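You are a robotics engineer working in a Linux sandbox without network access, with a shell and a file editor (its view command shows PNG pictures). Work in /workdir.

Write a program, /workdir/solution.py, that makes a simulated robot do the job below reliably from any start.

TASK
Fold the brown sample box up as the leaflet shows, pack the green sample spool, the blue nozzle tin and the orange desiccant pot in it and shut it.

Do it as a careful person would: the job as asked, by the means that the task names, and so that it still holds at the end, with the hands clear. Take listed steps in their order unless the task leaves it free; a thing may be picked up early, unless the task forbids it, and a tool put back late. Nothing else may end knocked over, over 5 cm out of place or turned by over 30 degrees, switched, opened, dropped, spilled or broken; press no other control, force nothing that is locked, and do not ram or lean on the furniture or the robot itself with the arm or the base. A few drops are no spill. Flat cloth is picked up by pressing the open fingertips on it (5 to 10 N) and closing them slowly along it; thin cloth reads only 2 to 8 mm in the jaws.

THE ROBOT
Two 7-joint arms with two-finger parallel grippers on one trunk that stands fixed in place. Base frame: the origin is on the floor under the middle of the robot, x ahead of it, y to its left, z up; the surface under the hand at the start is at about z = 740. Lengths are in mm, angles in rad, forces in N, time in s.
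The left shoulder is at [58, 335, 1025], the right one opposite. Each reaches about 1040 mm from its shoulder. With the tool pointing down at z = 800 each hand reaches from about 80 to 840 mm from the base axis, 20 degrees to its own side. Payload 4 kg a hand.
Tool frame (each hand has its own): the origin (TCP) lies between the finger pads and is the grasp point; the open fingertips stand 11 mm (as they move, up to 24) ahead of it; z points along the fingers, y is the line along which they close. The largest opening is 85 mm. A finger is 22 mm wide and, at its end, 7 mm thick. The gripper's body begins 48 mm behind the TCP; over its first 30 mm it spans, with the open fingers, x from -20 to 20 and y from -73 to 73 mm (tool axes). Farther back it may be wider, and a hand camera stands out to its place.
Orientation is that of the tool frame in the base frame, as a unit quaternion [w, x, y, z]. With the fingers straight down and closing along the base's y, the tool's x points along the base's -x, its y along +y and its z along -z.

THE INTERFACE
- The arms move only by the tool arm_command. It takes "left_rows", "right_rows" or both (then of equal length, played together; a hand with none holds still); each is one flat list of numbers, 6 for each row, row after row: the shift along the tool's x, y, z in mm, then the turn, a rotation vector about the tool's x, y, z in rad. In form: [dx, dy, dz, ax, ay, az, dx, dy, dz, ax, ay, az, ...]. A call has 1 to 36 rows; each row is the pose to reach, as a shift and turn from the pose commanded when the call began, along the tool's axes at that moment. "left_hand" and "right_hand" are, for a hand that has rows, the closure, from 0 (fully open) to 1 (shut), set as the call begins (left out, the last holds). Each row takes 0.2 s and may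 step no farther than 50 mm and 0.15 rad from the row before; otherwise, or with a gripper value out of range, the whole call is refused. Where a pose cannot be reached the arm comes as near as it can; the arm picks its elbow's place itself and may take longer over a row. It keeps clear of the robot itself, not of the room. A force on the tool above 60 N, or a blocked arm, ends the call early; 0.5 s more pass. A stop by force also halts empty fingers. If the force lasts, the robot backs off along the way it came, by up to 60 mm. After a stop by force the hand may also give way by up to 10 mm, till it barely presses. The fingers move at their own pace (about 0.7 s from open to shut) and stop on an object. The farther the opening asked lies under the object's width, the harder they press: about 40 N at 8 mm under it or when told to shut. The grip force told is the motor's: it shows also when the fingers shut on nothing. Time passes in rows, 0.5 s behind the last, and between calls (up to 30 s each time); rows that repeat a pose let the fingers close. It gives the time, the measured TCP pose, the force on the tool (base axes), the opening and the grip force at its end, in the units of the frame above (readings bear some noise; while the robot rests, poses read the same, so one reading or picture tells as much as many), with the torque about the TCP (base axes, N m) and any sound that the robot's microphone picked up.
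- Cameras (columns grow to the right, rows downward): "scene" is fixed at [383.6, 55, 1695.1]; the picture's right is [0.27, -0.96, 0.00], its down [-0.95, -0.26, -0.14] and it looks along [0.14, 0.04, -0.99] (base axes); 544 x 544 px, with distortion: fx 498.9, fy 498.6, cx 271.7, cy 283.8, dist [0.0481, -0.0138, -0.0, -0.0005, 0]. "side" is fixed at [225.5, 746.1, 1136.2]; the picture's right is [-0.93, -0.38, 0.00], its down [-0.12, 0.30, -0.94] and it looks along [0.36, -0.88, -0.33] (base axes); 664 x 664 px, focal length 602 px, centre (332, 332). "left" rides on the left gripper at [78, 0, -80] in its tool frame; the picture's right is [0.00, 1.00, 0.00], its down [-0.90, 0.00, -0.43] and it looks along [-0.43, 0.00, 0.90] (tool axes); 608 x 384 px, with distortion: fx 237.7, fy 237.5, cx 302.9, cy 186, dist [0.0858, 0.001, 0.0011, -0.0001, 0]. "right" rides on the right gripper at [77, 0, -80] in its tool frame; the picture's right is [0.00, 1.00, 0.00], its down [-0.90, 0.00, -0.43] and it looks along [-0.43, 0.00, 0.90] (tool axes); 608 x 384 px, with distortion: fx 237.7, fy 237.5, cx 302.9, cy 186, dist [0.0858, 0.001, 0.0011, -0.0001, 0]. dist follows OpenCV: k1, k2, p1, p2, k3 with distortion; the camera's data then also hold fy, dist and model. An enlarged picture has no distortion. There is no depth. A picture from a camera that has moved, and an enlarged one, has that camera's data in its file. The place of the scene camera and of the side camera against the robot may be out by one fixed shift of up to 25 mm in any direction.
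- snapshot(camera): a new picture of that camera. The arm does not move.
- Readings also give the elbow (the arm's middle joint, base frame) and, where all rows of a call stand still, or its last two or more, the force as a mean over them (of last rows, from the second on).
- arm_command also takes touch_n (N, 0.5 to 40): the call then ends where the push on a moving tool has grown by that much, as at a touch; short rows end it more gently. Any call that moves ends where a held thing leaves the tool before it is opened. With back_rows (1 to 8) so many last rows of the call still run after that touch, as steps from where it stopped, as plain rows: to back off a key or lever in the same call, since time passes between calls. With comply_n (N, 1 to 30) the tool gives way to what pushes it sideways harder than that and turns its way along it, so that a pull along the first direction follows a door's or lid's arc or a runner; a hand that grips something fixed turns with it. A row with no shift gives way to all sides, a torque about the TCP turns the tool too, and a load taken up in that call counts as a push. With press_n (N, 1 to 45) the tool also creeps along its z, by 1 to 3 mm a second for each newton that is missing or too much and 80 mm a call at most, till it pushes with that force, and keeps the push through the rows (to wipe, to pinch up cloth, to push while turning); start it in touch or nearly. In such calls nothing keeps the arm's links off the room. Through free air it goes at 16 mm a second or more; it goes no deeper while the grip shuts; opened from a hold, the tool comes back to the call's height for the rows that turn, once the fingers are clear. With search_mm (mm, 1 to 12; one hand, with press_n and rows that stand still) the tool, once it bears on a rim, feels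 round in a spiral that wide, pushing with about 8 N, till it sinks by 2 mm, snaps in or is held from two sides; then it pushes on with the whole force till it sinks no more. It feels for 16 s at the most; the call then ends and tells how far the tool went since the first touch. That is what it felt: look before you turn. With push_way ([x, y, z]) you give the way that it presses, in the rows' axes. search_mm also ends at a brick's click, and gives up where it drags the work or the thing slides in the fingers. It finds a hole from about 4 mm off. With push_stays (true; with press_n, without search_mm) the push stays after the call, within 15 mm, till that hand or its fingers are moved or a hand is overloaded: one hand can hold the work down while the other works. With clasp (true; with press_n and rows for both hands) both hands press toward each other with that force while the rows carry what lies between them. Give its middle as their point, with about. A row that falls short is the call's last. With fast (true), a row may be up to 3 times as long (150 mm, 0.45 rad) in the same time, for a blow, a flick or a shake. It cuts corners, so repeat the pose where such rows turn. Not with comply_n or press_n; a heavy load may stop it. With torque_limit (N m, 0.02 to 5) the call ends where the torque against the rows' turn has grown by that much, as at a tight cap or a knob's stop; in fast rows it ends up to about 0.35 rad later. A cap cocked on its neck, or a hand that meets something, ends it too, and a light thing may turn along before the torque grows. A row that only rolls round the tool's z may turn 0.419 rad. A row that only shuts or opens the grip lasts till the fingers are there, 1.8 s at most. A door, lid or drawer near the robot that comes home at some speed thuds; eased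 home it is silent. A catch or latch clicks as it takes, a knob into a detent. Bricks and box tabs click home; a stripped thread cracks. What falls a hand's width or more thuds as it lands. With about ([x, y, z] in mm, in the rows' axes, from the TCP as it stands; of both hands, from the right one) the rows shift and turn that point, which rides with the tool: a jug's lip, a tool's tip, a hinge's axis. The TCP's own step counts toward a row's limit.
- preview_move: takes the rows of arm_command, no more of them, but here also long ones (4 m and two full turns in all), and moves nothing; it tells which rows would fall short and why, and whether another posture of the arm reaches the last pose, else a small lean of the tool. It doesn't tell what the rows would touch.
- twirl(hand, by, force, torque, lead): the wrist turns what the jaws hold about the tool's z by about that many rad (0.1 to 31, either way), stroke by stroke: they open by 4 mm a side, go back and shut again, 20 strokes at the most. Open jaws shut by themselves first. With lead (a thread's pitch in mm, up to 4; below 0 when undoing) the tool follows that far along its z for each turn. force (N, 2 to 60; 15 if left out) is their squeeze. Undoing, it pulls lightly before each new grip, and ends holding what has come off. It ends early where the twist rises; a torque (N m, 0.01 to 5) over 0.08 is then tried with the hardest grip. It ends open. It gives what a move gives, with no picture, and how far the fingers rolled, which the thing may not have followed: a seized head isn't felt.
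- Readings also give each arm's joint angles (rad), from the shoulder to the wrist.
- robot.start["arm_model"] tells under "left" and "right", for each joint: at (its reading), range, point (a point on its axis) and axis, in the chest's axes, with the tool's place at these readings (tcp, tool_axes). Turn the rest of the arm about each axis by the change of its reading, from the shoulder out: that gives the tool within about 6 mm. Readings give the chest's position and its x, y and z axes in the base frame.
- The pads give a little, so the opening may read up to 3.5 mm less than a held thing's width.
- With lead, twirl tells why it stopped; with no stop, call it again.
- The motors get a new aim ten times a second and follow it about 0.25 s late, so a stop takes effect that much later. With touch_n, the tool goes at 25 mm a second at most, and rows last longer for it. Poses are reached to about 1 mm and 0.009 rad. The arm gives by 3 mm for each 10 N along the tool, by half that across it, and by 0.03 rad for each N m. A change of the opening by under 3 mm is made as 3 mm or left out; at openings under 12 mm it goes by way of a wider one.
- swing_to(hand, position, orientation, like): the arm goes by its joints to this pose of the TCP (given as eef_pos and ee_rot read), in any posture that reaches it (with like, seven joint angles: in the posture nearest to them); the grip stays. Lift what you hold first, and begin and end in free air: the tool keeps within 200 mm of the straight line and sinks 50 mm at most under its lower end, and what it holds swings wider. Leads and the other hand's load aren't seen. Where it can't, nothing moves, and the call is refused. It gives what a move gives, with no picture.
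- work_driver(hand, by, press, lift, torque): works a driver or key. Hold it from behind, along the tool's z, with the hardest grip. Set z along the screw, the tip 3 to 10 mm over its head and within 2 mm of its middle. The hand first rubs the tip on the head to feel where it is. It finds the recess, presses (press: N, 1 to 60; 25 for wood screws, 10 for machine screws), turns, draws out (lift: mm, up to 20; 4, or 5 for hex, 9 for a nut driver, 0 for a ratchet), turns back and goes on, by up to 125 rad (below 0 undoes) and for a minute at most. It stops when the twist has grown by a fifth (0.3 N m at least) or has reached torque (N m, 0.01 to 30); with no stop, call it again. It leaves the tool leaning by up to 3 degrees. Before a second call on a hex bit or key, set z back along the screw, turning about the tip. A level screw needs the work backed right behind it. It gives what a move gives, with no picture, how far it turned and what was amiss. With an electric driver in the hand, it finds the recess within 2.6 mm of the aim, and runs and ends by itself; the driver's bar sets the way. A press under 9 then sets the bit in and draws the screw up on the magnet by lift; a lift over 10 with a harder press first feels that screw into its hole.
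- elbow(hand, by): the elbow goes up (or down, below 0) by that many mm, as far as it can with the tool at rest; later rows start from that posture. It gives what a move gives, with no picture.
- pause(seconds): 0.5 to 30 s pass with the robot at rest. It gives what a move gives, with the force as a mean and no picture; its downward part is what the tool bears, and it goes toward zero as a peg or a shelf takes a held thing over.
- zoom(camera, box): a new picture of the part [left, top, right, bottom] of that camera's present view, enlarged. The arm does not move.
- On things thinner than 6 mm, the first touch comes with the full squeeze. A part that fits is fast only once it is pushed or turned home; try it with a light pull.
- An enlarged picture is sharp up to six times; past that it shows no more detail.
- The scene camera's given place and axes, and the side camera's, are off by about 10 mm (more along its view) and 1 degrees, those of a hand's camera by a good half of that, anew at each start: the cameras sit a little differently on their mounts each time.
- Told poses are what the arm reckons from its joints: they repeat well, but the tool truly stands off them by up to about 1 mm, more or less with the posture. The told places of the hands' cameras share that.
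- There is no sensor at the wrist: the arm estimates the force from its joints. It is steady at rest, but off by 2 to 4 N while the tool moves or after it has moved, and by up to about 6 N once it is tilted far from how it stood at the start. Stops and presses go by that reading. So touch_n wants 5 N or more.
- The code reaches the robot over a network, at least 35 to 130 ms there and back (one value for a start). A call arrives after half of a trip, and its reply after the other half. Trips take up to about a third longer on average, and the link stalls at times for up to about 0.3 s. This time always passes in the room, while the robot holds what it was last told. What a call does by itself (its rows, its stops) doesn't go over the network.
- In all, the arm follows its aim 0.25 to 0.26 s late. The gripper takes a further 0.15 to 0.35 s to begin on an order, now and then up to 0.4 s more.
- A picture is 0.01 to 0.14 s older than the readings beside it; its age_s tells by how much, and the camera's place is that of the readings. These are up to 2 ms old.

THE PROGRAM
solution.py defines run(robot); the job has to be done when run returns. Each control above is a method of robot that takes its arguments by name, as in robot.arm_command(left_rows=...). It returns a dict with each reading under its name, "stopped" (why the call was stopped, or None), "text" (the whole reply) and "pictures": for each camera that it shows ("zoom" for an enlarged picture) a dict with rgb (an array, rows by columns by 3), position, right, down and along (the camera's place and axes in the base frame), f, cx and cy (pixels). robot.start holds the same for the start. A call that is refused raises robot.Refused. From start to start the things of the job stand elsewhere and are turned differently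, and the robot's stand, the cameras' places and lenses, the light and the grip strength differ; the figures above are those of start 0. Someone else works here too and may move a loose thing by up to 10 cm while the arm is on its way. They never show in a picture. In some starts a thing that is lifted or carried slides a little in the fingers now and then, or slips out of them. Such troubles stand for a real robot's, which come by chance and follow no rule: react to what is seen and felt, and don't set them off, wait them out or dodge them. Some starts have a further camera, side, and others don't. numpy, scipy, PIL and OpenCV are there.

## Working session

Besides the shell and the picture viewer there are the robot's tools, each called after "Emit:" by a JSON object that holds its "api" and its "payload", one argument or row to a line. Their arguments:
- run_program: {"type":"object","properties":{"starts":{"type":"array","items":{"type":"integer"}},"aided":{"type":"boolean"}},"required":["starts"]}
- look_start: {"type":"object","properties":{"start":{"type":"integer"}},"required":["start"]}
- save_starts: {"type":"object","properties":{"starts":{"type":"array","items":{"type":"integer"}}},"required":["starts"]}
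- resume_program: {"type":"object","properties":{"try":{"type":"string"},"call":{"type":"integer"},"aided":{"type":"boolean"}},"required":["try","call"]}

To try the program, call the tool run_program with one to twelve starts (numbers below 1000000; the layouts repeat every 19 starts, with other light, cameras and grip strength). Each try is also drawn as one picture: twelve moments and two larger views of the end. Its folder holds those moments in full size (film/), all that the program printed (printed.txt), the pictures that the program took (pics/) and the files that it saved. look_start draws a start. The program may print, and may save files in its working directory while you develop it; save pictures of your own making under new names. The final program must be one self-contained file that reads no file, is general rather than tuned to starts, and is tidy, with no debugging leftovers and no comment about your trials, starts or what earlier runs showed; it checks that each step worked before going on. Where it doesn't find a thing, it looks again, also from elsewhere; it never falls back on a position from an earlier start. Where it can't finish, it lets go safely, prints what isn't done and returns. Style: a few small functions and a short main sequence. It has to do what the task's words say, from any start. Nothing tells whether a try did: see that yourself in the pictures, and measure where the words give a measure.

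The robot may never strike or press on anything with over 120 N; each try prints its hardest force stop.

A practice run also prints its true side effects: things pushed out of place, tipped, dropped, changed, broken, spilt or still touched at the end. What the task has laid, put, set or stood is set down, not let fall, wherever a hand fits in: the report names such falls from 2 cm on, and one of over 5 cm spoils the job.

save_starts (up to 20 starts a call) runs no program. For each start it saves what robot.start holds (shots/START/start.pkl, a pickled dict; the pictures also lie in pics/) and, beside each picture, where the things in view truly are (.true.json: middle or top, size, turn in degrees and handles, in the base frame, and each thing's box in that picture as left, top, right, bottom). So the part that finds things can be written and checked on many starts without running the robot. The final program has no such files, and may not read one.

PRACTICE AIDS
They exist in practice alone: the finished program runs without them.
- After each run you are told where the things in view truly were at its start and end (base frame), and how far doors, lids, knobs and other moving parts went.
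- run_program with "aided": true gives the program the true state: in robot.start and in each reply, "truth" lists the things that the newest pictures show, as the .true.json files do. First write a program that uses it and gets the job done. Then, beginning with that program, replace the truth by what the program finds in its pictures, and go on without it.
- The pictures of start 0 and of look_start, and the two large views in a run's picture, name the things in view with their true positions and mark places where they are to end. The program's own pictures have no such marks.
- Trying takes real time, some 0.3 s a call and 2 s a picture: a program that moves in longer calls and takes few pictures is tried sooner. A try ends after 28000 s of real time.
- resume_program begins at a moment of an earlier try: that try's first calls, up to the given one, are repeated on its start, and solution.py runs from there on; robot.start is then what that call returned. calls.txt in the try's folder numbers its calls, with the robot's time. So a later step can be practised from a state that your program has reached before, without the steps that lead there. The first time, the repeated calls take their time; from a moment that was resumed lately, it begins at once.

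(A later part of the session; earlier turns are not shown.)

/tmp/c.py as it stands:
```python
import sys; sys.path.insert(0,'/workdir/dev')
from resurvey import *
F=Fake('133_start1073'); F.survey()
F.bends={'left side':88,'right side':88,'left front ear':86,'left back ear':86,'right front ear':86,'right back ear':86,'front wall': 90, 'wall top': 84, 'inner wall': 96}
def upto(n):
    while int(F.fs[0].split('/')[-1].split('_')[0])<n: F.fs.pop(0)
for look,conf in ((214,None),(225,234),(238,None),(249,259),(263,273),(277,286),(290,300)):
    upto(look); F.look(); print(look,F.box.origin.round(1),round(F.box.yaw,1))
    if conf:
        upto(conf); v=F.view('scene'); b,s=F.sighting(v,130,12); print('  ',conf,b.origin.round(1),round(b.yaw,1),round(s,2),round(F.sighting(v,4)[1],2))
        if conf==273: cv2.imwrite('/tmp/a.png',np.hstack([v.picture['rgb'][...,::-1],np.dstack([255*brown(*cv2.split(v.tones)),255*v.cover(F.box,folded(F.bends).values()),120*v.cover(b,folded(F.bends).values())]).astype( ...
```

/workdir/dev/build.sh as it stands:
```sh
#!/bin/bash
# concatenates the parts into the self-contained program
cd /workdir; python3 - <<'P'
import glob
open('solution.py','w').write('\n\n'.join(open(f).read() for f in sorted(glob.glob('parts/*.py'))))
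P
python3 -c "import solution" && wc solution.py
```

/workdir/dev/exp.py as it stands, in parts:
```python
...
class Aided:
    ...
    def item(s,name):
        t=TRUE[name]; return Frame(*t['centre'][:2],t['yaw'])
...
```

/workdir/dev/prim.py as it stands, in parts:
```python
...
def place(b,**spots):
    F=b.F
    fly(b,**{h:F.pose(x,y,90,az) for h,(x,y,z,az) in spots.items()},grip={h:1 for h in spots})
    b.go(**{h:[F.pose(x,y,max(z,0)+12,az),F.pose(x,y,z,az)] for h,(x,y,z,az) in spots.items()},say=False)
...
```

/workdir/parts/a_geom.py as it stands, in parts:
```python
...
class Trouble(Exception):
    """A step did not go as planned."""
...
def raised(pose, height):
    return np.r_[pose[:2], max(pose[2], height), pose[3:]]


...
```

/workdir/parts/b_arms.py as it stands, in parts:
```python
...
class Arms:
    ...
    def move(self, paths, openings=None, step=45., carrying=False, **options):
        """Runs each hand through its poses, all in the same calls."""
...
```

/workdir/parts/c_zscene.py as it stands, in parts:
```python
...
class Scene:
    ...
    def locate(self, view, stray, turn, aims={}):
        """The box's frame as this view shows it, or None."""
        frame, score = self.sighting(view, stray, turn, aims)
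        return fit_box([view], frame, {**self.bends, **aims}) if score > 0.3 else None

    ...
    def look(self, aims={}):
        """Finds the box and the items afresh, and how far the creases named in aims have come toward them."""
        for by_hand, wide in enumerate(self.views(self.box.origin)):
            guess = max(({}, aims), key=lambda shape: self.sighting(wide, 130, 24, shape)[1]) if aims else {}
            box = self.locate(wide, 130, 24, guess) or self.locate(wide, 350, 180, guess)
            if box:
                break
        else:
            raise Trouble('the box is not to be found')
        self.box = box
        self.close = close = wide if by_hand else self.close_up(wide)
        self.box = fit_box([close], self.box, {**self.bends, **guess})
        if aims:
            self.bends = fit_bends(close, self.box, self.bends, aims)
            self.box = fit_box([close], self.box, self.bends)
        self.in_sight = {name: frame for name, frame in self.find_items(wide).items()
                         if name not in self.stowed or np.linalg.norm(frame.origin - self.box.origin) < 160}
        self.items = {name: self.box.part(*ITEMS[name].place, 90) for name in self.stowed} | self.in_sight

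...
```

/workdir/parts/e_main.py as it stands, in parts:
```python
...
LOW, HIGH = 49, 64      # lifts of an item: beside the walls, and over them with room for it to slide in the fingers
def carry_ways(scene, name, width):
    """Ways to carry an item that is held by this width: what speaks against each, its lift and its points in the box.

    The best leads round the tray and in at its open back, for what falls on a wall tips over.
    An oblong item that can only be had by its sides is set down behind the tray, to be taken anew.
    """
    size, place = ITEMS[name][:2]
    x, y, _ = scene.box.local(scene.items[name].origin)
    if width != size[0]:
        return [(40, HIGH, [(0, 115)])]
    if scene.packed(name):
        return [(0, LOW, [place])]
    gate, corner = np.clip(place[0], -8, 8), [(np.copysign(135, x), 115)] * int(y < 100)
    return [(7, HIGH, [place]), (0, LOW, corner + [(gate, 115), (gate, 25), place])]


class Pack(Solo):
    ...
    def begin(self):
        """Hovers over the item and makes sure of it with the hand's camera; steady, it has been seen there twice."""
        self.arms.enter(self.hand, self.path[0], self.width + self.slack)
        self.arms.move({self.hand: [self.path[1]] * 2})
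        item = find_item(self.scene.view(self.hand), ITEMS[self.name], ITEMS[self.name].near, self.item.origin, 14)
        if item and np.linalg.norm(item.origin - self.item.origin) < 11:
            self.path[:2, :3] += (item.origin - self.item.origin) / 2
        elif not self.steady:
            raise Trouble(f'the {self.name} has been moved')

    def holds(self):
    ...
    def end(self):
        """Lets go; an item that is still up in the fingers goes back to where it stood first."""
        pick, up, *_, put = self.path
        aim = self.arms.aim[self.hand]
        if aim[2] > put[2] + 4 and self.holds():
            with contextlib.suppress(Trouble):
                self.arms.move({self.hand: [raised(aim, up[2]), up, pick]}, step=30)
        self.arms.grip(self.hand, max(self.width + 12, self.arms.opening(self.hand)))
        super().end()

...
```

View /tmp/a.png

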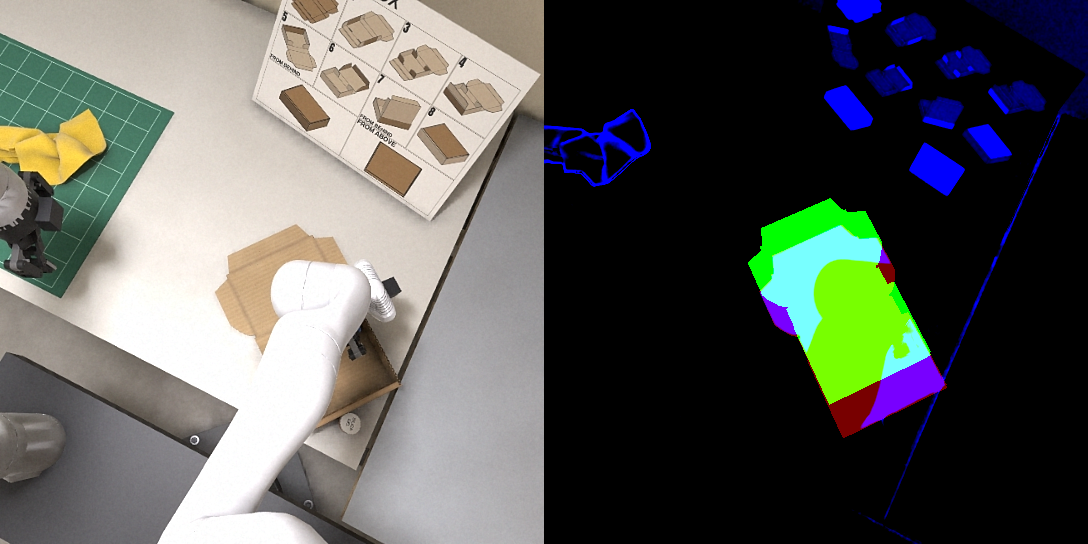

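```bash
cd /workdir && python3 - <<'P'
import re
p='parts/e_main.py'; s=open(p).read()
s=s.replace("""    gate, corner = np.clip(place[0], -8, 8), [(np.copysign(135, x), 115)] * int(y < 100)
    return [(7, HIGH, [place]), (0, LOW, corner + [(gate, 115), (gate, 25), place])]
""","""    gate, side = np.clip(place[0], -8, 8), np.copysign(135, x)
    corners = [(side, y)] * int(y < 0 and abs(x) < 135) + [(side, 115)] * int(y < 100)
    return [(7, HIGH, [place]), (0, LOW, corners + [(gate, 115), (gate, 25), place])]
""")
s=s.replace("""self.item.origin, 14)
        if item and np.linalg.norm(item.origin - self.item.origin) < 11:
            self.path[:2, :3] += (item.origin - self.item.origin) / 2
        elif not self.steady:
            raise Trouble(f'the {self.name} has been moved')
""","""self.item.origin, 26)
        shift = (item or self.item).origin - self.item.origin
        agreed = item and np.linalg.norm(shift) < 11
        if not (agreed or self.steady):
            raise Trouble(f'the {self.name} has been moved')
        self.path[:2, :3] += shift / 2 if agreed else shift
""")
s=s.replace("""                self.arms.move({self.hand: [raised(aim, up[2]), up, pick]}, step=30)
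""","""                self.arms.move({self.hand: [raised(aim, pick[2] + HIGH), raised(pick, pick[2] + HIGH), pick]}, step=30)
""").replace("""        pick, up, *_, put = self.path
        aim = self.arms.aim[self.hand]
        if aim[2]""","""        pick, put, aim = self.path[0], self.path[-1], self.arms.aim[self.hand]
        if aim[2]""")
open(p,'w').write(s)
p='parts/c_zscene.py'; s=open(p).read()
s=s.replace("box = self.locate(wide, 130, 24, guess) or self.locate(wide, 350, 180, guess)","box = self.locate(wide, 220, 24, guess) or self.locate(wide, 350, 180, guess)")
open(p,'w').write(s)
P
dev/build.sh; awk 'length>120' solution.py; python3 /tmp/c.py; cp solution.py backup/solution_14a.py; sed -n '/^class Pack/,/^class Slide/p' solution.py | sed -n 24,60p
```

```text
 1478  8716 70485 solution.py
214 [491.7 126.6   0. ] -21.2
225 [491.8 126.6   0. ] -21.2
   234 [491.8 126.6   0. ] -21.2 0.34 0.34
238 [490.8 127.    0. ] -21.4
249 [491.7 126.6   0. ] -21.2
   259 [547.7 140.6   0. ] -33.2 0.32 0.22
263 [383.8 -56.    0. ] -38.3
   273 [379.8 -58.    0. ] -38.3 0.43 0.43
277 [381.3 -58.3   0. ] -37.5
   286 [381.3 -58.3   0. ] -37.5 0.53 0.53
290 [380.7 -59.3   0. ] -37.5
   300 [380.7 -59.3   0. ] -37.5 0.51 0.51
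    def begin(self):
        """Hovers over the item and makes sure of it with the hand's camera; steady, it has been seen there twice."""
        self.arms.enter(self.hand, self.path[0], self.width + self.slack)
        self.arms.move({self.hand: [self.path[1]] * 2})
        item = find_item(self.scene.view(self.hand), ITEMS[self.name], ITEMS[self.name].near, self.item.origin, 26)
        shift = (item or self.item).origin - self.item.origin
        agreed = item and np.linalg.norm(shift) < 11
        if not (agreed or self.steady):
            raise Trouble(f'the {self.name} has been moved')
        self.path[:2, :3] += shift / 2 if agreed else shift

    def holds(self):
        return abs(self.arms.opening(self.hand) - self.width + 1) < 4

    def work(self):
        pick, up, *way, put = self.path
        self.scene.stowed.discard(self.name)
        self.arms.move({self.hand: [up, pick]})
        self.arms.grip(self.hand, self.width - 6)
        if not self.holds():
            raise Trouble(f'the {self.name} is not in the fingers')
        self.arms.move({self.hand: [up, *way]}, step=30, carrying=True)
        self.scene.confirm()
        self.arms.move({self.hand: [raised(put, put[2] + 8), put]}, step=30, carrying=True)
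        if self.width == ITEMS[self.name].size[0]:
            self.scene.stowed.add(self.name)

    def end(self):
        """Lets go; an item that is still up in the fingers goes back to where it stood first."""
        pick, put, aim = self.path[0], self.path[-1], self.arms.aim[self.hand]
        if aim[2] > put[2] + 4 and self.holds():
            with contextlib.suppress(Trouble):
                self.arms.move({self.hand: [raised(aim, pick[2] + HIGH), raised(pick, pick[2] + HIGH), pick]}, step=30)
        self.arms.grip(self.hand, max(self.width + 12, self.arms.opening(self.hand)))
        super().end()

    def done(self):
```

Emit:
{"api": "run_program", "payload": {
  "starts": [95,96,97,98,99,100,101,104,105,106,107,108]
}}

```text
start 95: the program ran to its end; ended at 667 s after 372 calls; force stops 0; side effects: none; picture: runs/137_start95/film.png
truly, at the start (base frame, mm): brown sample box middle [439.0, 18.0, 741.0], turned -63.0 degrees; green sample spool middle [587.0, 281.0, 752.0], turned -4.0 degrees; brown sample box inside top [440.0, 19.0, 743.0], turned -63.0 degrees; blue nozzle tin middle [418.0, -199.0, 750.0], turned 10.0 degrees; orange desiccant pot middle [666.0, -98.0, 754.0], turned 102.0 degrees; brown sample box left lid wing middle [550.0, 189.0, 741.0], turned to 0.0 degrees (shut 90.0, open 0.0); brown sample box left back ear middle [468.0, 158.0, 741.0], turned to 0.0 degrees (shut 90.0, open 0.0); brown sample box lid middle [594.0, 96.0, 741.0], turned to -0.0 degrees (shut 90.0, open 0.0); brown sample box back wall middle [519.0, 58.0, 741.0], turned to -0.0 degrees (shut 90.0, open 0.0); brown sample box left side middle [388.0, 118.0, 741.0], turned to 0.0 degrees (shut 90.0, open 0.0); brown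 sample box lid flap middle [666.0, 132.0, 741.0], turned to 0.0 degrees (shut 90.0, open 0.0); brown sample box right front ear middle [408.0, -123.0, 741.0], turned to -0.0 degrees (shut 90.0, open 0.0); brown sample box right side middle [489.0, -82.0, 741.0], turned to 0.0 degrees (shut 90.0, open 0.0); brown sample box right lid wing middle [643.0, 6.0, 741.0], turned to 0.0 degrees (shut 90.0, open 0.0); brown sample box right back ear middle [569.0, -42.0, 741.0], turned to 0.0 degrees (shut 90.0, open 0.0); brown sample box left front ear middle [307.0, 77.0, 741.0], turned to -0.0 degrees (shut 90.0, open 0.0)
truly, at the end (base frame, mm): brown sample box middle [495.0, -40.0, 741.0], turned 1.0 degrees; green sample spool middle [449.0, -29.0, 755.0], turned 57.0 degrees; brown sample box inside top [494.0, -38.0, 743.0], turned 1.0 degrees; blue nozzle tin middle [544.0, -32.0, 753.0], turned 90.0 degrees; orange desiccant pot middle [500.0, -17.0, 757.0], turned 177.0 degrees; yellow cloth middle [562.0, 529.0, 758.0], its own corners [[491.0, 600.0, 743.0], [561.0, 522.0, 743.0], [687.0, 484.0, 743.0], [494.0, 516.0, 743.0]], 25% lying open; brown sample box left front ear middle [430.0, -107.0, 762.0], turned to 89.5 degrees (shut 90.0, open 0.0); brown sample box wall top middle [496.0, -106.0, 782.0], turned to 91.9 degrees (shut 90.0, open 0.0); planet carrier middle [619.0, -546.0, 758.0], turned -81.0 degrees; brown sample box front wall middle [496.0, -109.0, 762.0], turned to 89.3 degrees (shut 90.0, open 0.0); brown sample box inner wall middle [496.0, -102.0, 762.0], turned to 87.2 degrees (shut 90.0, open 0.0); brown sample box lid flap middle [496.0, -97.0, 763.0], turned to 84.8 degrees (shut 90.0, open 0.0); ring gear middle [579.0, -672.0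, 754.0], turned -108.0 degrees; brown sample box left side middle [403.0, -41.0, 762.0], turned to 89.9 degrees (shut 90.0, open 0.0); brown sample box right front ear middle [561.0, -104.0, 762.0], turned to 89.5 degrees (shut 90.0, open 0.0); brown sample box left lid wing middle [408.0, -36.0, 765.0], turned to 90.4 degrees (shut 90.0, open 0.0)
truly, parts that move: brown sample box left lid wing turns from 90 (shut) to 0 (open) degrees: 0 at the start, 0 to 157.4 on the way, 90.4 at the end; brown sample box left back ear turns from 90 (shut) to 0 (open) degrees: 0 at the start, -62.2 to 148.2 on the way, 89.3 at the end; brown sample box lid turns from 90 (shut) to 0 (open) degrees: -0 at the start, -1.6 to 94.5 on the way, 94.5 at the end; brown sample box back wall turns from 90 (shut) to 0 (open) degrees: -0 at the start, -0.4 to 90.7 on the way, 87 at the end; brown sample box left side turns from 90 (shut) to 0 (open) degrees: 0 at the start, 0 to 155.5 on the way, 89.9 at the end; brown sample box lid flap turns from 90 (shut) to 0 (open) degrees: 0 at the start, 0 to 104.7 on the way, 84.8 at the end; brown sample box right front ear turns from 90 (shut) to 0 (open) degrees: -0 at the start, -57.4 to 144 on the way, 89.5 at the end; brown sample box right side turns from 90 (shut) to 0 (open) degrees: 0 at the start, 0 to 154.1 on the way, 90.3 at the end
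The box is folded, packed and shut.

start 96: the program ran to its end; ended at 685 s after 380 calls; force stops 0; side effects: none; picture: runs/137_start96/film.png
truly, at the start (base frame, mm): brown sample box middle [498.0, 44.0, 741.0], turned -94.0 degrees; green sample spool middle [534.0, 223.0, 752.0], turned 136.0 degrees; brown sample box inside top [499.0, 44.0, 743.0], turned -94.0 degrees; blue nozzle tin middle [514.0, -197.0, 750.0], turned -149.0 degrees; orange desiccant pot middle [360.0, -187.0, 754.0], turned -66.0 degrees; brown sample box left side middle [506.0, 156.0, 741.0], turned to 0.0 degrees (shut 90.0, open 0.0); brown sample box left back ear middle [595.0, 149.0, 741.0], turned to 0.0 degrees (shut 90.0, open 0.0); brown sample box left front ear middle [415.0, 163.0, 741.0], turned to -0.0 degrees (shut 90.0, open 0.0); brown sample box back wall middle [587.0, 37.0, 741.0], turned to -0.0 degrees (shut 90.0, open 0.0); brown sample box front wall middle [408.0, 51.0, 741.0], turned to -0.0 degrees (shut 90.0, open 0.0); brown sample box left lid wing middle [682.0, 133.0, 741.0], turned to 0.0 degrees (shut 90.0, open 0.0); brown sample box wall top middle [384.0, 53.0, 741.0], turned to -0.0 degrees (shut 90.0, open 0.0); brown sample box inner wall middle [361.0, 55.0, 741.0], turned to 0.0 degrees (shut 90.0, open 0.0); brown sample box lid middle [672.0, 31.0, 741.0], turned to -0.0 degrees (shut 90.0, open 0.0); brown sample box right side middle [489.0, -68.0, 741.0], turned to 0.0 degrees (shut 90.0, open 0.0); brown sample box right back ear middle [578.0, -74.0, 741.0], turned to 0.0 degrees (shut 90.0, open 0.0)
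truly, at the end (base frame, mm): brown sample box middle [490.0, -42.0, 741.0], turned 0.0 degrees; green sample spool middle [443.0, -31.0, 755.0], turned -134.0 degrees; brown sample box inside top [490.0, -40.0, 743.0], turned 0.0 degrees; blue nozzle tin middle [538.0, -35.0, 753.0], turned -90.0 degrees; orange desiccant pot middle [495.0, -19.0, 757.0], turned 24.0 degrees; yellow cloth middle [562.0, 529.0, 758.0], its own corners [[491.0, 600.0, 743.0], [561.0, 522.0, 743.0], [687.0, 484.0, 743.0], [494.0, 516.0, 743.0]], 25% lying open; brown sample box left front ear middle [424.0, -108.0, 762.0], turned to 89.5 degrees (shut 90.0, open 0.0); brown sample box wall top middle [490.0, -108.0, 782.0], turned to 91.7 degrees (shut 90.0, open 0.0); planet carrier middle [619.0, -546.0, 758.0], turned -81.0 degrees; brown sample box front wall middle [490.0, -111.0, 762.0], turned to 89.3 degrees (shut 90.0, open 0.0); brown sample box inner wall middle [490.0, -104.0, 762.0], turned to 87.3 degrees (shut 90.0, open 0.0); brown sample box lid flap middle [490.0, -99.0, 766.0], turned to 86.1 degrees (shut 90.0, open 0.0); brown sample box right front ear middle [556.0, -107.0, 762.0], turned to 89.5 degrees (shut 90.0, open 0.0); brown sample box left side middle [398.0, -42.0, 762.0], turned to 90.0 degrees (shut 90.0, open 0.0); brown sample box left lid wing middle [402.0, -37.0, 767.0], turned to 88.8 degrees (shut 90.0, open 0.0); brown sample box lid middle [490.0, -35.0, 782.0], turned to 93.2 degrees (shut 90.0, open 0.0)
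truly, parts that move: brown sample box left side turns from 90 (shut) to 0 (open) degrees: 0 at the start, 0 to 149.9 on the way, 90 at the end; brown sample box left back ear turns from 90 (shut) to 0 (open) degrees: 0 at the start, -41.9 to 146 on the way, 89.3 at the end; brown sample box left front ear turns from 90 (shut) to 0 (open) degrees: -0 at the start, -42 to 142.7 on the way, 89.5 at the end; brown sample box back wall turns from 90 (shut) to 0 (open) degrees: -0 at the start, -0.4 to 90.7 on the way, 86.9 at the end; brown sample box front wall turns from 90 (shut) to 0 (open) degrees: -0 at the start, -0.1 to 90.8 on the way, 89.3 at the end; brown sample box left lid wing turns from 90 (shut) to 0 (open) degrees: 0 at the start, 0 to 154.3 on the way, 88.8 at the end; brown sample box wall top turns from 90 (shut) to 0 (open) degrees: -0 at the start, -0 to 98.3 on the way, 91.7 at the end; brown sample box inner wall turns from 90 (shut) to 0 (open) degrees: 0 at the start, 0 to 109.2 on the way, 87.3 at the end
Pack: the orange desiccant pot has been moved
The box is folded, packed and shut.

start 97: the program ran to its end; ended at 694 s after 374 calls; force stops 0; side effects: none; picture: runs/137_start97/film.png
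truly, at the start (base frame, mm): brown sample box middle [543.0, 23.0, 741.0], turned -74.0 degrees; green sample spool middle [767.0, 289.0, 752.0], turned 30.0 degrees; brown sample box inside top [545.0, 24.0, 743.0], turned -74.0 degrees; blue nozzle tin middle [521.0, -162.0, 750.0], turned -169.0 degrees; orange desiccant pot middle [755.0, -107.0, 754.0], turned -13.0 degrees; brown sample box right front ear middle [485.0, -109.0, 741.0], turned to -0.0 degrees (shut 90.0, open 0.0); brown sample box left side middle [513.0, 131.0, 741.0], turned to 0.0 degrees (shut 90.0, open 0.0); brown sample box right side middle [573.0, -85.0, 741.0], turned to 0.0 degrees (shut 90.0, open 0.0); brown sample box left back ear middle [599.0, 155.0, 741.0], turned to 0.0 degrees (shut 90.0, open 0.0); brown sample box left front ear middle [425.0, 106.0, 741.0], turned to -0.0 degrees (shut 90.0, open 0.0); brown sample box wall top middle [434.0, -7.0, 741.0], turned to -0.0 degrees (shut 90.0, open 0.0); brown sample box front wall middle [457.0, -1.0, 741.0], turned to -0.0 degrees (shut 90.0, open 0.0); brown sample box inner wall middle [411.0, -14.0, 741.0], turned to -0.0 degrees (shut 90.0, open 0.0); brown sample box left lid wing middle [686.0, 169.0, 741.0], turned to 0.0 degrees (shut 90.0, open 0.0); brown sample box right back ear middle [659.0, -61.0, 741.0], turned to 0.0 degrees (shut 90.0, open 0.0); brown sample box back wall middle [630.0, 47.0, 741.0], turned to -0.0 degrees (shut 90.0, open 0.0)
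truly, at the end (base frame, mm): brown sample box middle [512.0, -45.0, 741.0], turned 0.0 degrees; green sample spool middle [463.0, -37.0, 755.0], turned 179.0 degrees; brown sample box inside top [512.0, -43.0, 743.0], turned 0.0 degrees; blue nozzle tin middle [563.0, -39.0, 753.0], turned -91.0 degrees; orange desiccant pot middle [516.0, -23.0, 757.0], turned 153.0 degrees; brown sample box left front ear middle [446.0, -111.0, 762.0], turned to 89.5 degrees (shut 90.0, open 0.0); brown sample box wall top middle [512.0, -111.0, 782.0], turned to 91.6 degrees (shut 90.0, open 0.0); brown sample box front wall middle [512.0, -114.0, 762.0], turned to 89.3 degrees (shut 90.0, open 0.0); brown sample box inner wall middle [512.0, -107.0, 762.0], turned to 87.5 degrees (shut 90.0, open 0.0); brown sample box lid flap middle [512.0, -102.0, 760.0], turned to 83.7 degrees (shut 90.0, open 0.0); brown sample box left side middle [420.0, -45.0, 762.0], turned to 89.9 degrees (shut 90.0, open 0.0); brown sample box left lid wing middle [424.0, -40.0, 764.0], turned to 89.6 degrees (shut 90.0, open 0.0); brown sample box right front ear middle [578.0, -110.0, 762.0], turned to 89.5 degrees (shut 90.0, open 0.0); yellow cloth middle [662.0, 579.0, 758.0], its own corners [[591.0, 650.0, 743.0], [661.0, 572.0, 743.0], [787.0, 534.0, 743.0], [594.0, 566.0, 743.0]], 25% lying open; brown sample box lid middle [512.0, -38.0, 779.0], turned to 95.7 degrees (shut 90.0, open 0.0); ring gear middle [679.0, -622.0, 754.0], turned -108.0 degrees
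truly, parts that move: brown sample box right front ear turns from 90 (shut) to 0 (open) degrees: -0 at the start, -52.1 to 142.5 on the way, 89.5 at the end; brown sample box left side turns from 90 (shut) to 0 (open) degrees: 0 at the start, 0 to 153.3 on the way, 89.9 at the end; brown sample box right side turns from 90 (shut) to 0 (open) degrees: 0 at the start, 0 to 152.6 on the way, 89.8 at the end; brown sample box left back ear turns from 90 (shut) to 0 (open) degrees: 0 at the start, -54.5 to 150 on the way, 89.3 at the end; brown sample box left front ear turns from 90 (shut) to 0 (open) degrees: -0 at the start, -54.5 to 147 on the way, 89.5 at the end; brown sample box wall top turns from 90 (shut) to 0 (open) degrees: -0 at the start, -0.1 to 98.3 on the way, 91.6 at the end; brown sample box front wall turns from 90 (shut) to 0 (open) degrees: -0 at the start, -0.2 to 90.8 on the way, 89.3 at the end; brown sample box inner wall turns from 90 (shut) to 0 (open) degrees: -0 at the start, -0.2 to 109.6 on the way, 87.5 at the end
The box is folded, packed and shut.

start 98: the program ran to its end; ended at 701 s after 378 calls; force stops 0; side effects: none; picture: runs/137_start98/film.png
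truly, at the start (base frame, mm): brown sample box middle [520.0, 39.0, 741.0], turned -109.0 degrees; green sample spool middle [582.0, 217.0, 752.0], turned 147.0 degrees; brown sample box inside top [521.0, 38.0, 743.0], turned -109.0 degrees; blue nozzle tin middle [568.0, -202.0, 750.0], turned -158.0 degrees; orange desiccant pot middle [705.0, -194.0, 754.0], turned 147.0 degrees; brown sample box right back ear middle [568.0, -96.0, 741.0], turned to 0.0 degrees (shut 90.0, open 0.0); brown sample box right side middle [484.0, -68.0, 741.0], turned to 0.0 degrees (shut 90.0, open 0.0); brown sample box left front ear middle [469.0, 174.0, 741.0], turned to -0.0 degrees (shut 90.0, open 0.0); brown sample box left side middle [556.0, 145.0, 741.0], turned to 0.0 degrees (shut 90.0, open 0.0); brown sample box right lid wing middle [654.0, -115.0, 741.0], turned to 0.0 degrees (shut 90.0, open 0.0); brown sample box right front ear middle [397.0, -38.0, 741.0], turned to -0.0 degrees (shut 90.0, open 0.0); brown sample box front wall middle [435.0, 67.0, 741.0], turned to -0.0 degrees (shut 90.0, open 0.0); brown sample box left back ear middle [640.0, 116.0, 741.0], turned to 0.0 degrees (shut 90.0, open 0.0); brown sample box wall top middle [412.0, 75.0, 741.0], turned to -0.0 degrees (shut 90.0, open 0.0); brown sample box inner wall middle [390.0, 83.0, 741.0], turned to -0.0 degrees (shut 90.0, open 0.0); brown sample box back wall middle [605.0, 10.0, 741.0], turned to -0.0 degrees (shut 90.0, open 0.0)
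truly, at the end (base frame, mm): brown sample box middle [512.0, -45.0, 741.0], turned 1.0 degrees; green sample spool middle [467.0, -27.0, 755.0], turned -109.0 degrees; brown sample box inside top [512.0, -43.0, 743.0], turned 1.0 degrees; blue nozzle tin middle [565.0, -30.0, 753.0], turned -90.0 degrees; orange desiccant pot middle [520.0, -14.0, 757.0], turned -108.0 degrees; brown sample box left front ear middle [448.0, -112.0, 762.0], turned to 89.5 degrees (shut 90.0, open 0.0); brown sample box wall top middle [513.0, -111.0, 782.0], turned to 91.3 degrees (shut 90.0, open 0.0); brown sample box front wall middle [513.0, -114.0, 762.0], turned to 89.3 degrees (shut 90.0, open 0.0); brown sample box inner wall middle [513.0, -107.0, 762.0], turned to 87.7 degrees (shut 90.0, open 0.0); brown sample box lid flap middle [513.0, -103.0, 764.0], turned to 85.6 degrees (shut 90.0, open 0.0); yellow cloth middle [662.0, 529.0, 758.0], its own corners [[591.0, 600.0, 743.0], [661.0, 522.0, 743.0], [787.0, 484.0, 743.0], [594.0, 516.0, 743.0]], 25% lying open; brown sample box left side middle [421.0, -47.0, 762.0], turned to 90.3 degrees (shut 90.0, open 0.0); brown sample box left lid wing middle [425.0, -42.0, 766.0], turned to 89.4 degrees (shut 90.0, open 0.0); brown sample box right front ear middle [579.0, -110.0, 762.0], turned to 89.5 degrees (shut 90.0, open 0.0); brown sample box lid middle [512.0, -38.0, 782.0], turned to 93.8 degrees (shut 90.0, open 0.0); brown sample box left back ear middle [443.0, 19.0, 762.0], turned to 89.3 degrees (shut 90.0, open 0.0)
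truly, parts that move: brown sample box right back ear turns from 90 (shut) to 0 (open) degrees: 0 at the start, -52.9 to 151.2 on the way, 89.3 at the end; brown sample box right side turns from 90 (shut) to 0 (open) degrees: 0 at the start, 0 to 152.8 on the way, 90 at the end; brown sample box left front ear turns from 90 (shut) to 0 (open) degrees: -0 at the start, -54.6 to 140.9 on the way, 89.5 at the end; brown sample box left side turns from 90 (shut) to 0 (open) degrees: 0 at the start, 0 to 153.3 on the way, 90.3 at the end; brown sample box right lid wing turns from 90 (shut) to 0 (open) degrees: 0 at the start, 0 to 163.2 on the way, 95.8 at the end; brown sample box right front ear turns from 90 (shut) to 0 (open) degrees: -0 at the start, -52.9 to 149.5 on the way, 89.5 at the end; brown sample box front wall turns from 90 (shut) to 0 (open) degrees: -0 at the start, -0.2 to 90.8 on the way, 89.3 at the end; brown sample box left back ear turns from 90 (shut) to 0 (open) degrees: 0 at the start, -54.5 to 145.4 on the way, 89.3 at the end
The box is folded, packed and shut.

start 99: the program ran to its end; ended at 656 s after 350 calls; force stops 0; side effects: none; picture: runs/137_start99/film.png
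truly, at the start (base frame, mm): brown sample box middle [580.0, -12.0, 741.0], turned -98.0 degrees; green sample spool middle [624.0, 188.0, 752.0], turned 19.0 degrees; brown sample box inside top [581.0, -12.0, 743.0], turned -98.0 degrees; blue nozzle tin middle [556.0, -253.0, 750.0], turned -55.0 degrees; orange desiccant pot middle [781.0, -208.0, 754.0], turned -114.0 degrees; brown sample box right front ear middle [473.0, -109.0, 741.0], turned to -0.0 degrees (shut 90.0, open 0.0); brown sample box left front ear middle [506.0, 113.0, 741.0], turned to -0.0 degrees (shut 90.0, open 0.0); brown sample box right side middle [563.0, -123.0, 741.0], turned to 0.0 degrees (shut 90.0, open 0.0); brown sample box left side middle [596.0, 99.0, 741.0], turned to 0.0 degrees (shut 90.0, open 0.0); brown sample box right back ear middle [651.0, -135.0, 741.0], turned to 0.0 degrees (shut 90.0, open 0.0); brown sample box wall top middle [467.0, 5.0, 741.0], turned to -0.0 degrees (shut 90.0, open 0.0); brown sample box front wall middle [491.0, 2.0, 741.0], turned to -0.0 degrees (shut 90.0, open 0.0); brown sample box inner wall middle [444.0, 9.0, 741.0], turned to -0.0 degrees (shut 90.0, open 0.0); brown sample box left back ear middle [684.0, 86.0, 741.0], turned to 0.0 degrees (shut 90.0, open 0.0); brown sample box right lid wing middle [740.0, -139.0, 741.0], turned to 0.0 degrees (shut 90.0, open 0.0); brown sample box back wall middle [669.0, -25.0, 741.0], turned to -0.0 degrees (shut 90.0, open 0.0)
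truly, at the end (base frame, mm): brown sample box middle [556.0, -43.0, 741.0], turned 0.0 degrees; green sample spool middle [510.0, -32.0, 755.0], turned 108.0 degrees; brown sample box inside top [556.0, -41.0, 743.0], turned 0.0 degrees; blue nozzle tin middle [608.0, -40.0, 753.0], turned 88.0 degrees; orange desiccant pot middle [566.0, -23.0, 757.0], turned -130.0 degrees; brown sample box left front ear middle [491.0, -109.0, 762.0], turned to 89.5 degrees (shut 90.0, open 0.0); brown sample box wall top middle [557.0, -109.0, 782.0], turned to 90.8 degrees (shut 90.0, open 0.0); brown sample box front wall middle [557.0, -112.0, 762.0], turned to 89.3 degrees (shut 90.0, open 0.0); brown sample box inner wall middle [557.0, -105.0, 762.0], turned to 88.2 degrees (shut 90.0, open 0.0); brown sample box lid flap middle [557.0, -100.0, 761.0], turned to 84.0 degrees (shut 90.0, open 0.0); brown sample box left side middle [465.0, -43.0, 762.0], turned to 90.0 degrees (shut 90.0, open 0.0); yellow cloth middle [713.0, 479.0, 758.0], its own corners [[641.0, 549.0, 743.0], [711.0, 472.0, 743.0], [838.0, 434.0, 743.0], [644.0, 466.0, 743.0]], 25% lying open; brown sample box left lid wing middle [470.0, -38.0, 764.0], turned to 90.2 degrees (shut 90.0, open 0.0); brown sample box right front ear middle [623.0, -108.0, 762.0], turned to 89.5 degrees (shut 90.0, open 0.0); brown sample box left back ear middle [488.0, 23.0, 762.0], turned to 89.3 degrees (shut 90.0, open 0.0); brown sample box lid middle [556.0, -36.0, 780.0], turned to 95.4 degrees (shut 90.0, open 0.0)
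truly, parts that move: brown sample box right front ear turns from 90 (shut) to 0 (open) degrees: -0 at the start, -55.3 to 146.9 on the way, 89.5 at the end; brown sample box left front ear turns from 90 (shut) to 0 (open) degrees: -0 at the start, -55 to 143.2 on the way, 89.5 at the end; brown sample box right side turns from 90 (shut) to 0 (open) degrees: 0 at the start, 0 to 153.5 on the way, 90 at the end; brown sample box left side turns from 90 (shut) to 0 (open) degrees: 0 at the start, 0 to 153.4 on the way, 90 at the end; brown sample box right back ear turns from 90 (shut) to 0 (open) degrees: 0 at the start, -55.3 to 150.4 on the way, 89.3 at the end; brown sample box wall top turns from 90 (shut) to 0 (open) degrees: -0 at the start, -0.2 to 98.6 on the way, 90.8 at the end; brown sample box front wall turns from 90 (shut) to 0 (open) degrees: -0 at the start, -0.2 to 90.7 on the way, 89.3 at the end; brown sample box inner wall turns from 90 (shut) to 0 (open) degrees: -0 at the start, -0.8 to 100.4 on the way, 88.2 at the end
Pack: the blue nozzle tin has been moved
The box is folded, packed and shut.

start 100: the program ran to its end; ended at 744 s after 409 calls; force stops 0; side effects: none; picture: runs/137_start100/film.png
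truly, at the start (base frame, mm): brown sample box middle [512.0, -54.0, 741.0], turned -69.0 degrees; green sample spool middle [559.0, 197.0, 752.0], turned 22.0 degrees; brown sample box inside top [513.0, -53.0, 743.0], turned -69.0 degrees; blue nozzle tin middle [422.0, -258.0, 750.0], turned -37.0 degrees; orange desiccant pot middle [642.0, -249.0, 754.0], turned -116.0 degrees; brown sample box right front ear middle [466.0, -191.0, 741.0], turned to -0.0 degrees (shut 90.0, open 0.0); brown sample box left back ear middle [555.0, 82.0, 741.0], turned to 0.0 degrees (shut 90.0, open 0.0); brown sample box left side middle [472.0, 51.0, 741.0], turned to 0.0 degrees (shut 90.0, open 0.0); brown sample box right side middle [551.0, -159.0, 741.0], turned to 0.0 degrees (shut 90.0, open 0.0); brown sample box left lid wing middle [641.0, 104.0, 741.0], turned to 0.0 degrees (shut 90.0, open 0.0); brown sample box back wall middle [596.0, -22.0, 741.0], turned to -0.0 degrees (shut 90.0, open 0.0); brown sample box front wall middle [428.0, -86.0, 741.0], turned to -0.0 degrees (shut 90.0, open 0.0); brown sample box wall top middle [405.0, -94.0, 741.0], turned to -0.0 degrees (shut 90.0, open 0.0); brown sample box inner wall middle [383.0, -102.0, 741.0], turned to -0.0 degrees (shut 90.0, open 0.0); brown sample box left front ear middle [387.0, 19.0, 741.0], turned to -0.0 degrees (shut 90.0, open 0.0); brown sample box lid middle [675.0, 7.0, 741.0], turned to -0.0 degrees (shut 90.0, open 0.0)
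truly, at the end (base frame, mm): brown sample box middle [491.0, -44.0, 741.0], turned 2.0 degrees; green sample spool middle [444.0, -33.0, 755.0], turned 99.0 degrees; brown sample box inside top [491.0, -42.0, 743.0], turned 2.0 degrees; blue nozzle tin middle [539.0, -36.0, 753.0], turned 91.0 degrees; orange desiccant pot middle [496.0, -21.0, 757.0], turned -24.0 degrees; yellow cloth middle [613.0, 479.0, 758.0], its own corners [[541.0, 550.0, 743.0], [611.0, 472.0, 743.0], [738.0, 434.0, 743.0], [544.0, 466.0, 743.0]], 25% lying open; brown sample box left front ear middle [428.0, -112.0, 762.0], turned to 89.5 degrees (shut 90.0, open 0.0); brown sample box wall top middle [494.0, -110.0, 782.0], turned to 91.8 degrees (shut 90.0, open 0.0); brown sample box front wall middle [494.0, -113.0, 762.0], turned to 89.3 degrees (shut 90.0, open 0.0); brown sample box inner wall middle [494.0, -106.0, 762.0], turned to 87.2 degrees (shut 90.0, open 0.0); brown sample box lid flap middle [493.0, -102.0, 766.0], turned to 86.2 degrees (shut 90.0, open 0.0); brown sample box left side middle [400.0, -47.0, 762.0], turned to 89.8 degrees (shut 90.0, open 0.0); brown sample box left lid wing middle [404.0, -42.0, 767.0], turned to 89.6 degrees (shut 90.0, open 0.0); brown sample box right front ear middle [559.0, -107.0, 762.0], turned to 89.5 degrees (shut 90.0, open 0.0); brown sample box lid middle [491.0, -37.0, 782.0], turned to 93.1 degrees (shut 90.0, open 0.0); planet carrier middle [669.0, -596.0, 758.0], turned -81.0 degrees
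truly, parts that move: brown sample box right front ear turns from 90 (shut) to 0 (open) degrees: -0 at the start, -56.3 to 140.8 on the way, 89.5 at the end; brown sample box left back ear turns from 90 (shut) to 0 (open) degrees: 0 at the start, -55.6 to 147.5 on the way, 89.3 at the end; brown sample box left side turns from 90 (shut) to 0 (open) degrees: 0 at the start, 0 to 153.6 on the way, 89.8 at the end; brown sample box right side turns from 90 (shut) to 0 (open) degrees: 0 at the start, 0 to 153.8 on the way, 90.2 at the end; brown sample box left lid wing turns from 90 (shut) to 0 (open) degrees: 0 at the start, 0 to 156.2 on the way, 89.6 at the end; brown sample box back wall turns from 90 (shut) to 0 (open) degrees: -0 at the start, -0.9 to 90.7 on the way, 86.8 at the end; brown sample box front wall turns from 90 (shut) to 0 (open) degrees: -0 at the start, -0.2 to 90.7 on the way, 89.3 at the end; brown sample box wall top turns from 90 (shut) to 0 (open) degrees: -0 at the start, -0.1 to 96.9 on the way, 91.8 at the end
The box is folded, packed and shut.

start 101: the program ran to its end; ended at 703 s after 386 calls; force stops 0; side effects: none; picture: runs/137_start101/film.png
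truly, at the start (base frame, mm): brown sample box middle [473.0, 43.0, 741.0], turned -88.0 degrees; green sample spool middle [431.0, 245.0, 752.0], turned 18.0 degrees; brown sample box inside top [475.0, 43.0, 743.0], turned -88.0 degrees; blue nozzle tin middle [487.0, -153.0, 750.0], turned 33.0 degrees; orange desiccant pot middle [373.0, -145.0, 754.0], turned 95.0 degrees; brown sample box left back ear middle [559.0, 158.0, 741.0], turned to 0.0 degrees (shut 90.0, open 0.0); brown sample box left side middle [470.0, 155.0, 741.0], turned to 0.0 degrees (shut 90.0, open 0.0); brown sample box left lid wing middle [647.0, 151.0, 741.0], turned to 0.0 degrees (shut 90.0, open 0.0); brown sample box right side middle [477.0, -69.0, 741.0], turned to 0.0 degrees (shut 90.0, open 0.0); brown sample box right back ear middle [566.0, -66.0, 741.0], turned to 0.0 degrees (shut 90.0, open 0.0); brown sample box right front ear middle [385.0, -72.0, 741.0], turned to -0.0 degrees (shut 90.0, open 0.0); brown sample box left front ear middle [378.0, 152.0, 741.0], turned to -0.0 degrees (shut 90.0, open 0.0); brown sample box right lid wing middle [653.0, -54.0, 741.0], turned to 0.0 degrees (shut 90.0, open 0.0); brown sample box back wall middle [563.0, 46.0, 741.0], turned to -0.0 degrees (shut 90.0, open 0.0); brown sample box lid middle [647.0, 49.0, 741.0], turned to 0.0 degrees (shut 90.0, open 0.0); box leaflet middle [858.0, 173.0, 873.0], turned -91.0 degrees
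truly, at the end (base frame, mm): brown sample box middle [492.0, -45.0, 741.0], turned 2.0 degrees; green sample spool middle [449.0, -36.0, 755.0], turned 107.0 degrees; brown sample box inside top [492.0, -43.0, 743.0], turned 2.0 degrees; blue nozzle tin middle [545.0, -39.0, 753.0], turned 90.0 degrees; orange desiccant pot middle [500.0, -23.0, 757.0], turned -175.0 degrees; planet carrier middle [569.0, -496.0, 758.0], turned -81.0 degrees; yellow cloth middle [513.0, 579.0, 758.0], its own corners [[441.0, 649.0, 743.0], [511.0, 572.0, 743.0], [638.0, 534.0, 743.0], [444.0, 566.0, 743.0]], 25% lying open; ring gear middle [529.0, -622.0, 754.0], turned -108.0 degrees; brown sample box left front ear middle [428.0, -113.0, 762.0], turned to 89.5 degrees (shut 90.0, open 0.0); brown sample box wall top middle [494.0, -111.0, 782.0], turned to 91.3 degrees (shut 90.0, open 0.0); brown sample box front wall middle [494.0, -114.0, 762.0], turned to 89.3 degrees (shut 90.0, open 0.0); brown sample box inner wall middle [494.0, -107.0, 762.0], turned to 87.7 degrees (shut 90.0, open 0.0); brown sample box lid flap middle [494.0, -103.0, 764.0], turned to 85.5 degrees (shut 90.0, open 0.0); brown sample box left side middle [400.0, -48.0, 762.0], turned to 89.8 degrees (shut 90.0, open 0.0); brown sample box right front ear middle [559.0, -109.0, 762.0], turned to 89.5 degrees (shut 90.0, open 0.0); brown sample box left lid wing middle [405.0, -43.0, 766.0], turned to 89.8 degrees (shut 90.0, open 0.0)
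truly, parts that move: brown sample box left back ear turns from 90 (shut) to 0 (open) degrees: 0 at the start, -53.5 to 145.4 on the way, 89.3 at the end; brown sample box left side turns from 90 (shut) to 0 (open) degrees: 0 at the start, 0 to 153 on the way, 89.8 at the end; brown sample box left lid wing turns from 90 (shut) to 0 (open) degrees: 0 at the start, 0 to 157.4 on the way, 89.8 at the end; brown sample box right side turns from 90 (shut) to 0 (open) degrees: 0 at the start, 0 to 153.9 on the way, 90.2 at the end; brown sample box right back ear turns from 90 (shut) to 0 (open) degrees: 0 at the start, -56.6 to 149.7 on the way, 89.3 at the end; brown sample box right front ear turns from 90 (shut) to 0 (open) degrees: -0 at the start, -56.6 to 147.3 on the way, 89.5 at the end; brown sample box left front ear turns from 90 (shut) to 0 (open) degrees: -0 at the start, -53.6 to 144.5 on the way, 89.5 at the end; brown sample box right lid wing turns from 90 (shut) to 0 (open) degrees: 0 at the start, 0 to 166.2 on the way, 97.7 at the end
The box is folded, packed and shut.

start 104: the program ran to its end; ended at 682 s after 368 calls; force stops 0; side effects: none; picture: runs/137_start104/film.png
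truly, at the start (base frame, mm): brown sample box middle [507.0, 125.0, 741.0], turned -20.0 degrees; green sample spool middle [349.0, 320.0, 752.0], turned -43.0 degrees; brown sample box inside top [507.0, 127.0, 743.0], turned -20.0 degrees; blue nozzle tin middle [317.0, -98.0, 750.0], turned -50.0 degrees; orange desiccant pot middle [389.0, -45.0, 754.0], turned -169.0 degrees; brown sample box left back ear middle [432.0, 247.0, 741.0], turned to 0.0 degrees (shut 90.0, open 0.0); brown sample box left lid wing middle [471.0, 326.0, 741.0], turned to 0.0 degrees (shut 90.0, open 0.0); brown sample box back wall middle [538.0, 209.0, 741.0], turned to -0.0 degrees (shut 90.0, open 0.0); brown sample box lid middle [567.0, 289.0, 741.0], turned to 0.0 degrees (shut 90.0, open 0.0); brown sample box left side middle [401.0, 163.0, 741.0], turned to 0.0 degrees (shut 90.0, open 0.0); brown sample box lid flap middle [594.0, 364.0, 741.0], turned to 0.0 degrees (shut 90.0, open 0.0); brown sample box right lid wing middle [664.0, 256.0, 741.0], turned to 0.0 degrees (shut 90.0, open 0.0); brown sample box inner wall middle [460.0, -4.0, 741.0], turned to 0.0 degrees (shut 90.0, open 0.0); brown sample box right back ear middle [642.0, 170.0, 741.0], turned to 0.0 degrees (shut 90.0, open 0.0); brown sample box wall top middle [468.0, 18.0, 741.0], turned to -0.0 degrees (shut 90.0, open 0.0); brown sample box left front ear middle [370.0, 77.0, 741.0], turned to -0.0 degrees (shut 90.0, open 0.0)
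truly, at the end (base frame, mm): brown sample box middle [466.0, -15.0, 741.0], turned 1.0 degrees; green sample spool middle [415.0, -4.0, 755.0], turned -28.0 degrees; brown sample box inside top [466.0, -14.0, 743.0], turned 1.0 degrees; blue nozzle tin middle [513.0, -7.0, 753.0], turned -90.0 degrees; orange desiccant pot middle [471.0, 7.0, 757.0], turned -154.0 degrees; planet carrier middle [569.0, -446.0, 758.0], turned -81.0 degrees; ring gear middle [529.0, -572.0, 754.0], turned -108.0 degrees; yellow cloth middle [513.0, 629.0, 758.0], its own corners [[441.0, 699.0, 743.0], [511.0, 622.0, 743.0], [638.0, 584.0, 743.0], [444.0, 616.0, 743.0]], 25% lying open; brown sample box left front ear middle [402.0, -82.0, 762.0], turned to 89.5 degrees (shut 90.0, open 0.0); brown sample box wall top middle [467.0, -82.0, 782.0], turned to 90.8 degrees (shut 90.0, open 0.0); brown sample box front wall middle [467.0, -85.0, 762.0], turned to 89.3 degrees (shut 90.0, open 0.0); brown sample box inner wall middle [467.0, -78.0, 762.0], turned to 88.2 degrees (shut 90.0, open 0.0); brown sample box lid flap middle [467.0, -73.0, 763.0], turned to 85.1 degrees (shut 90.0, open 0.0); brown sample box left back ear middle [398.0, 50.0, 762.0], turned to 89.3 degrees (shut 90.0, open 0.0); brown sample box right front ear middle [533.0, -81.0, 762.0], turned to 89.5 degrees (shut 90.0, open 0.0); brown sample box back wall middle [466.0, 55.0, 762.0], turned to 87.0 degrees (shut 90.0, open 0.0)
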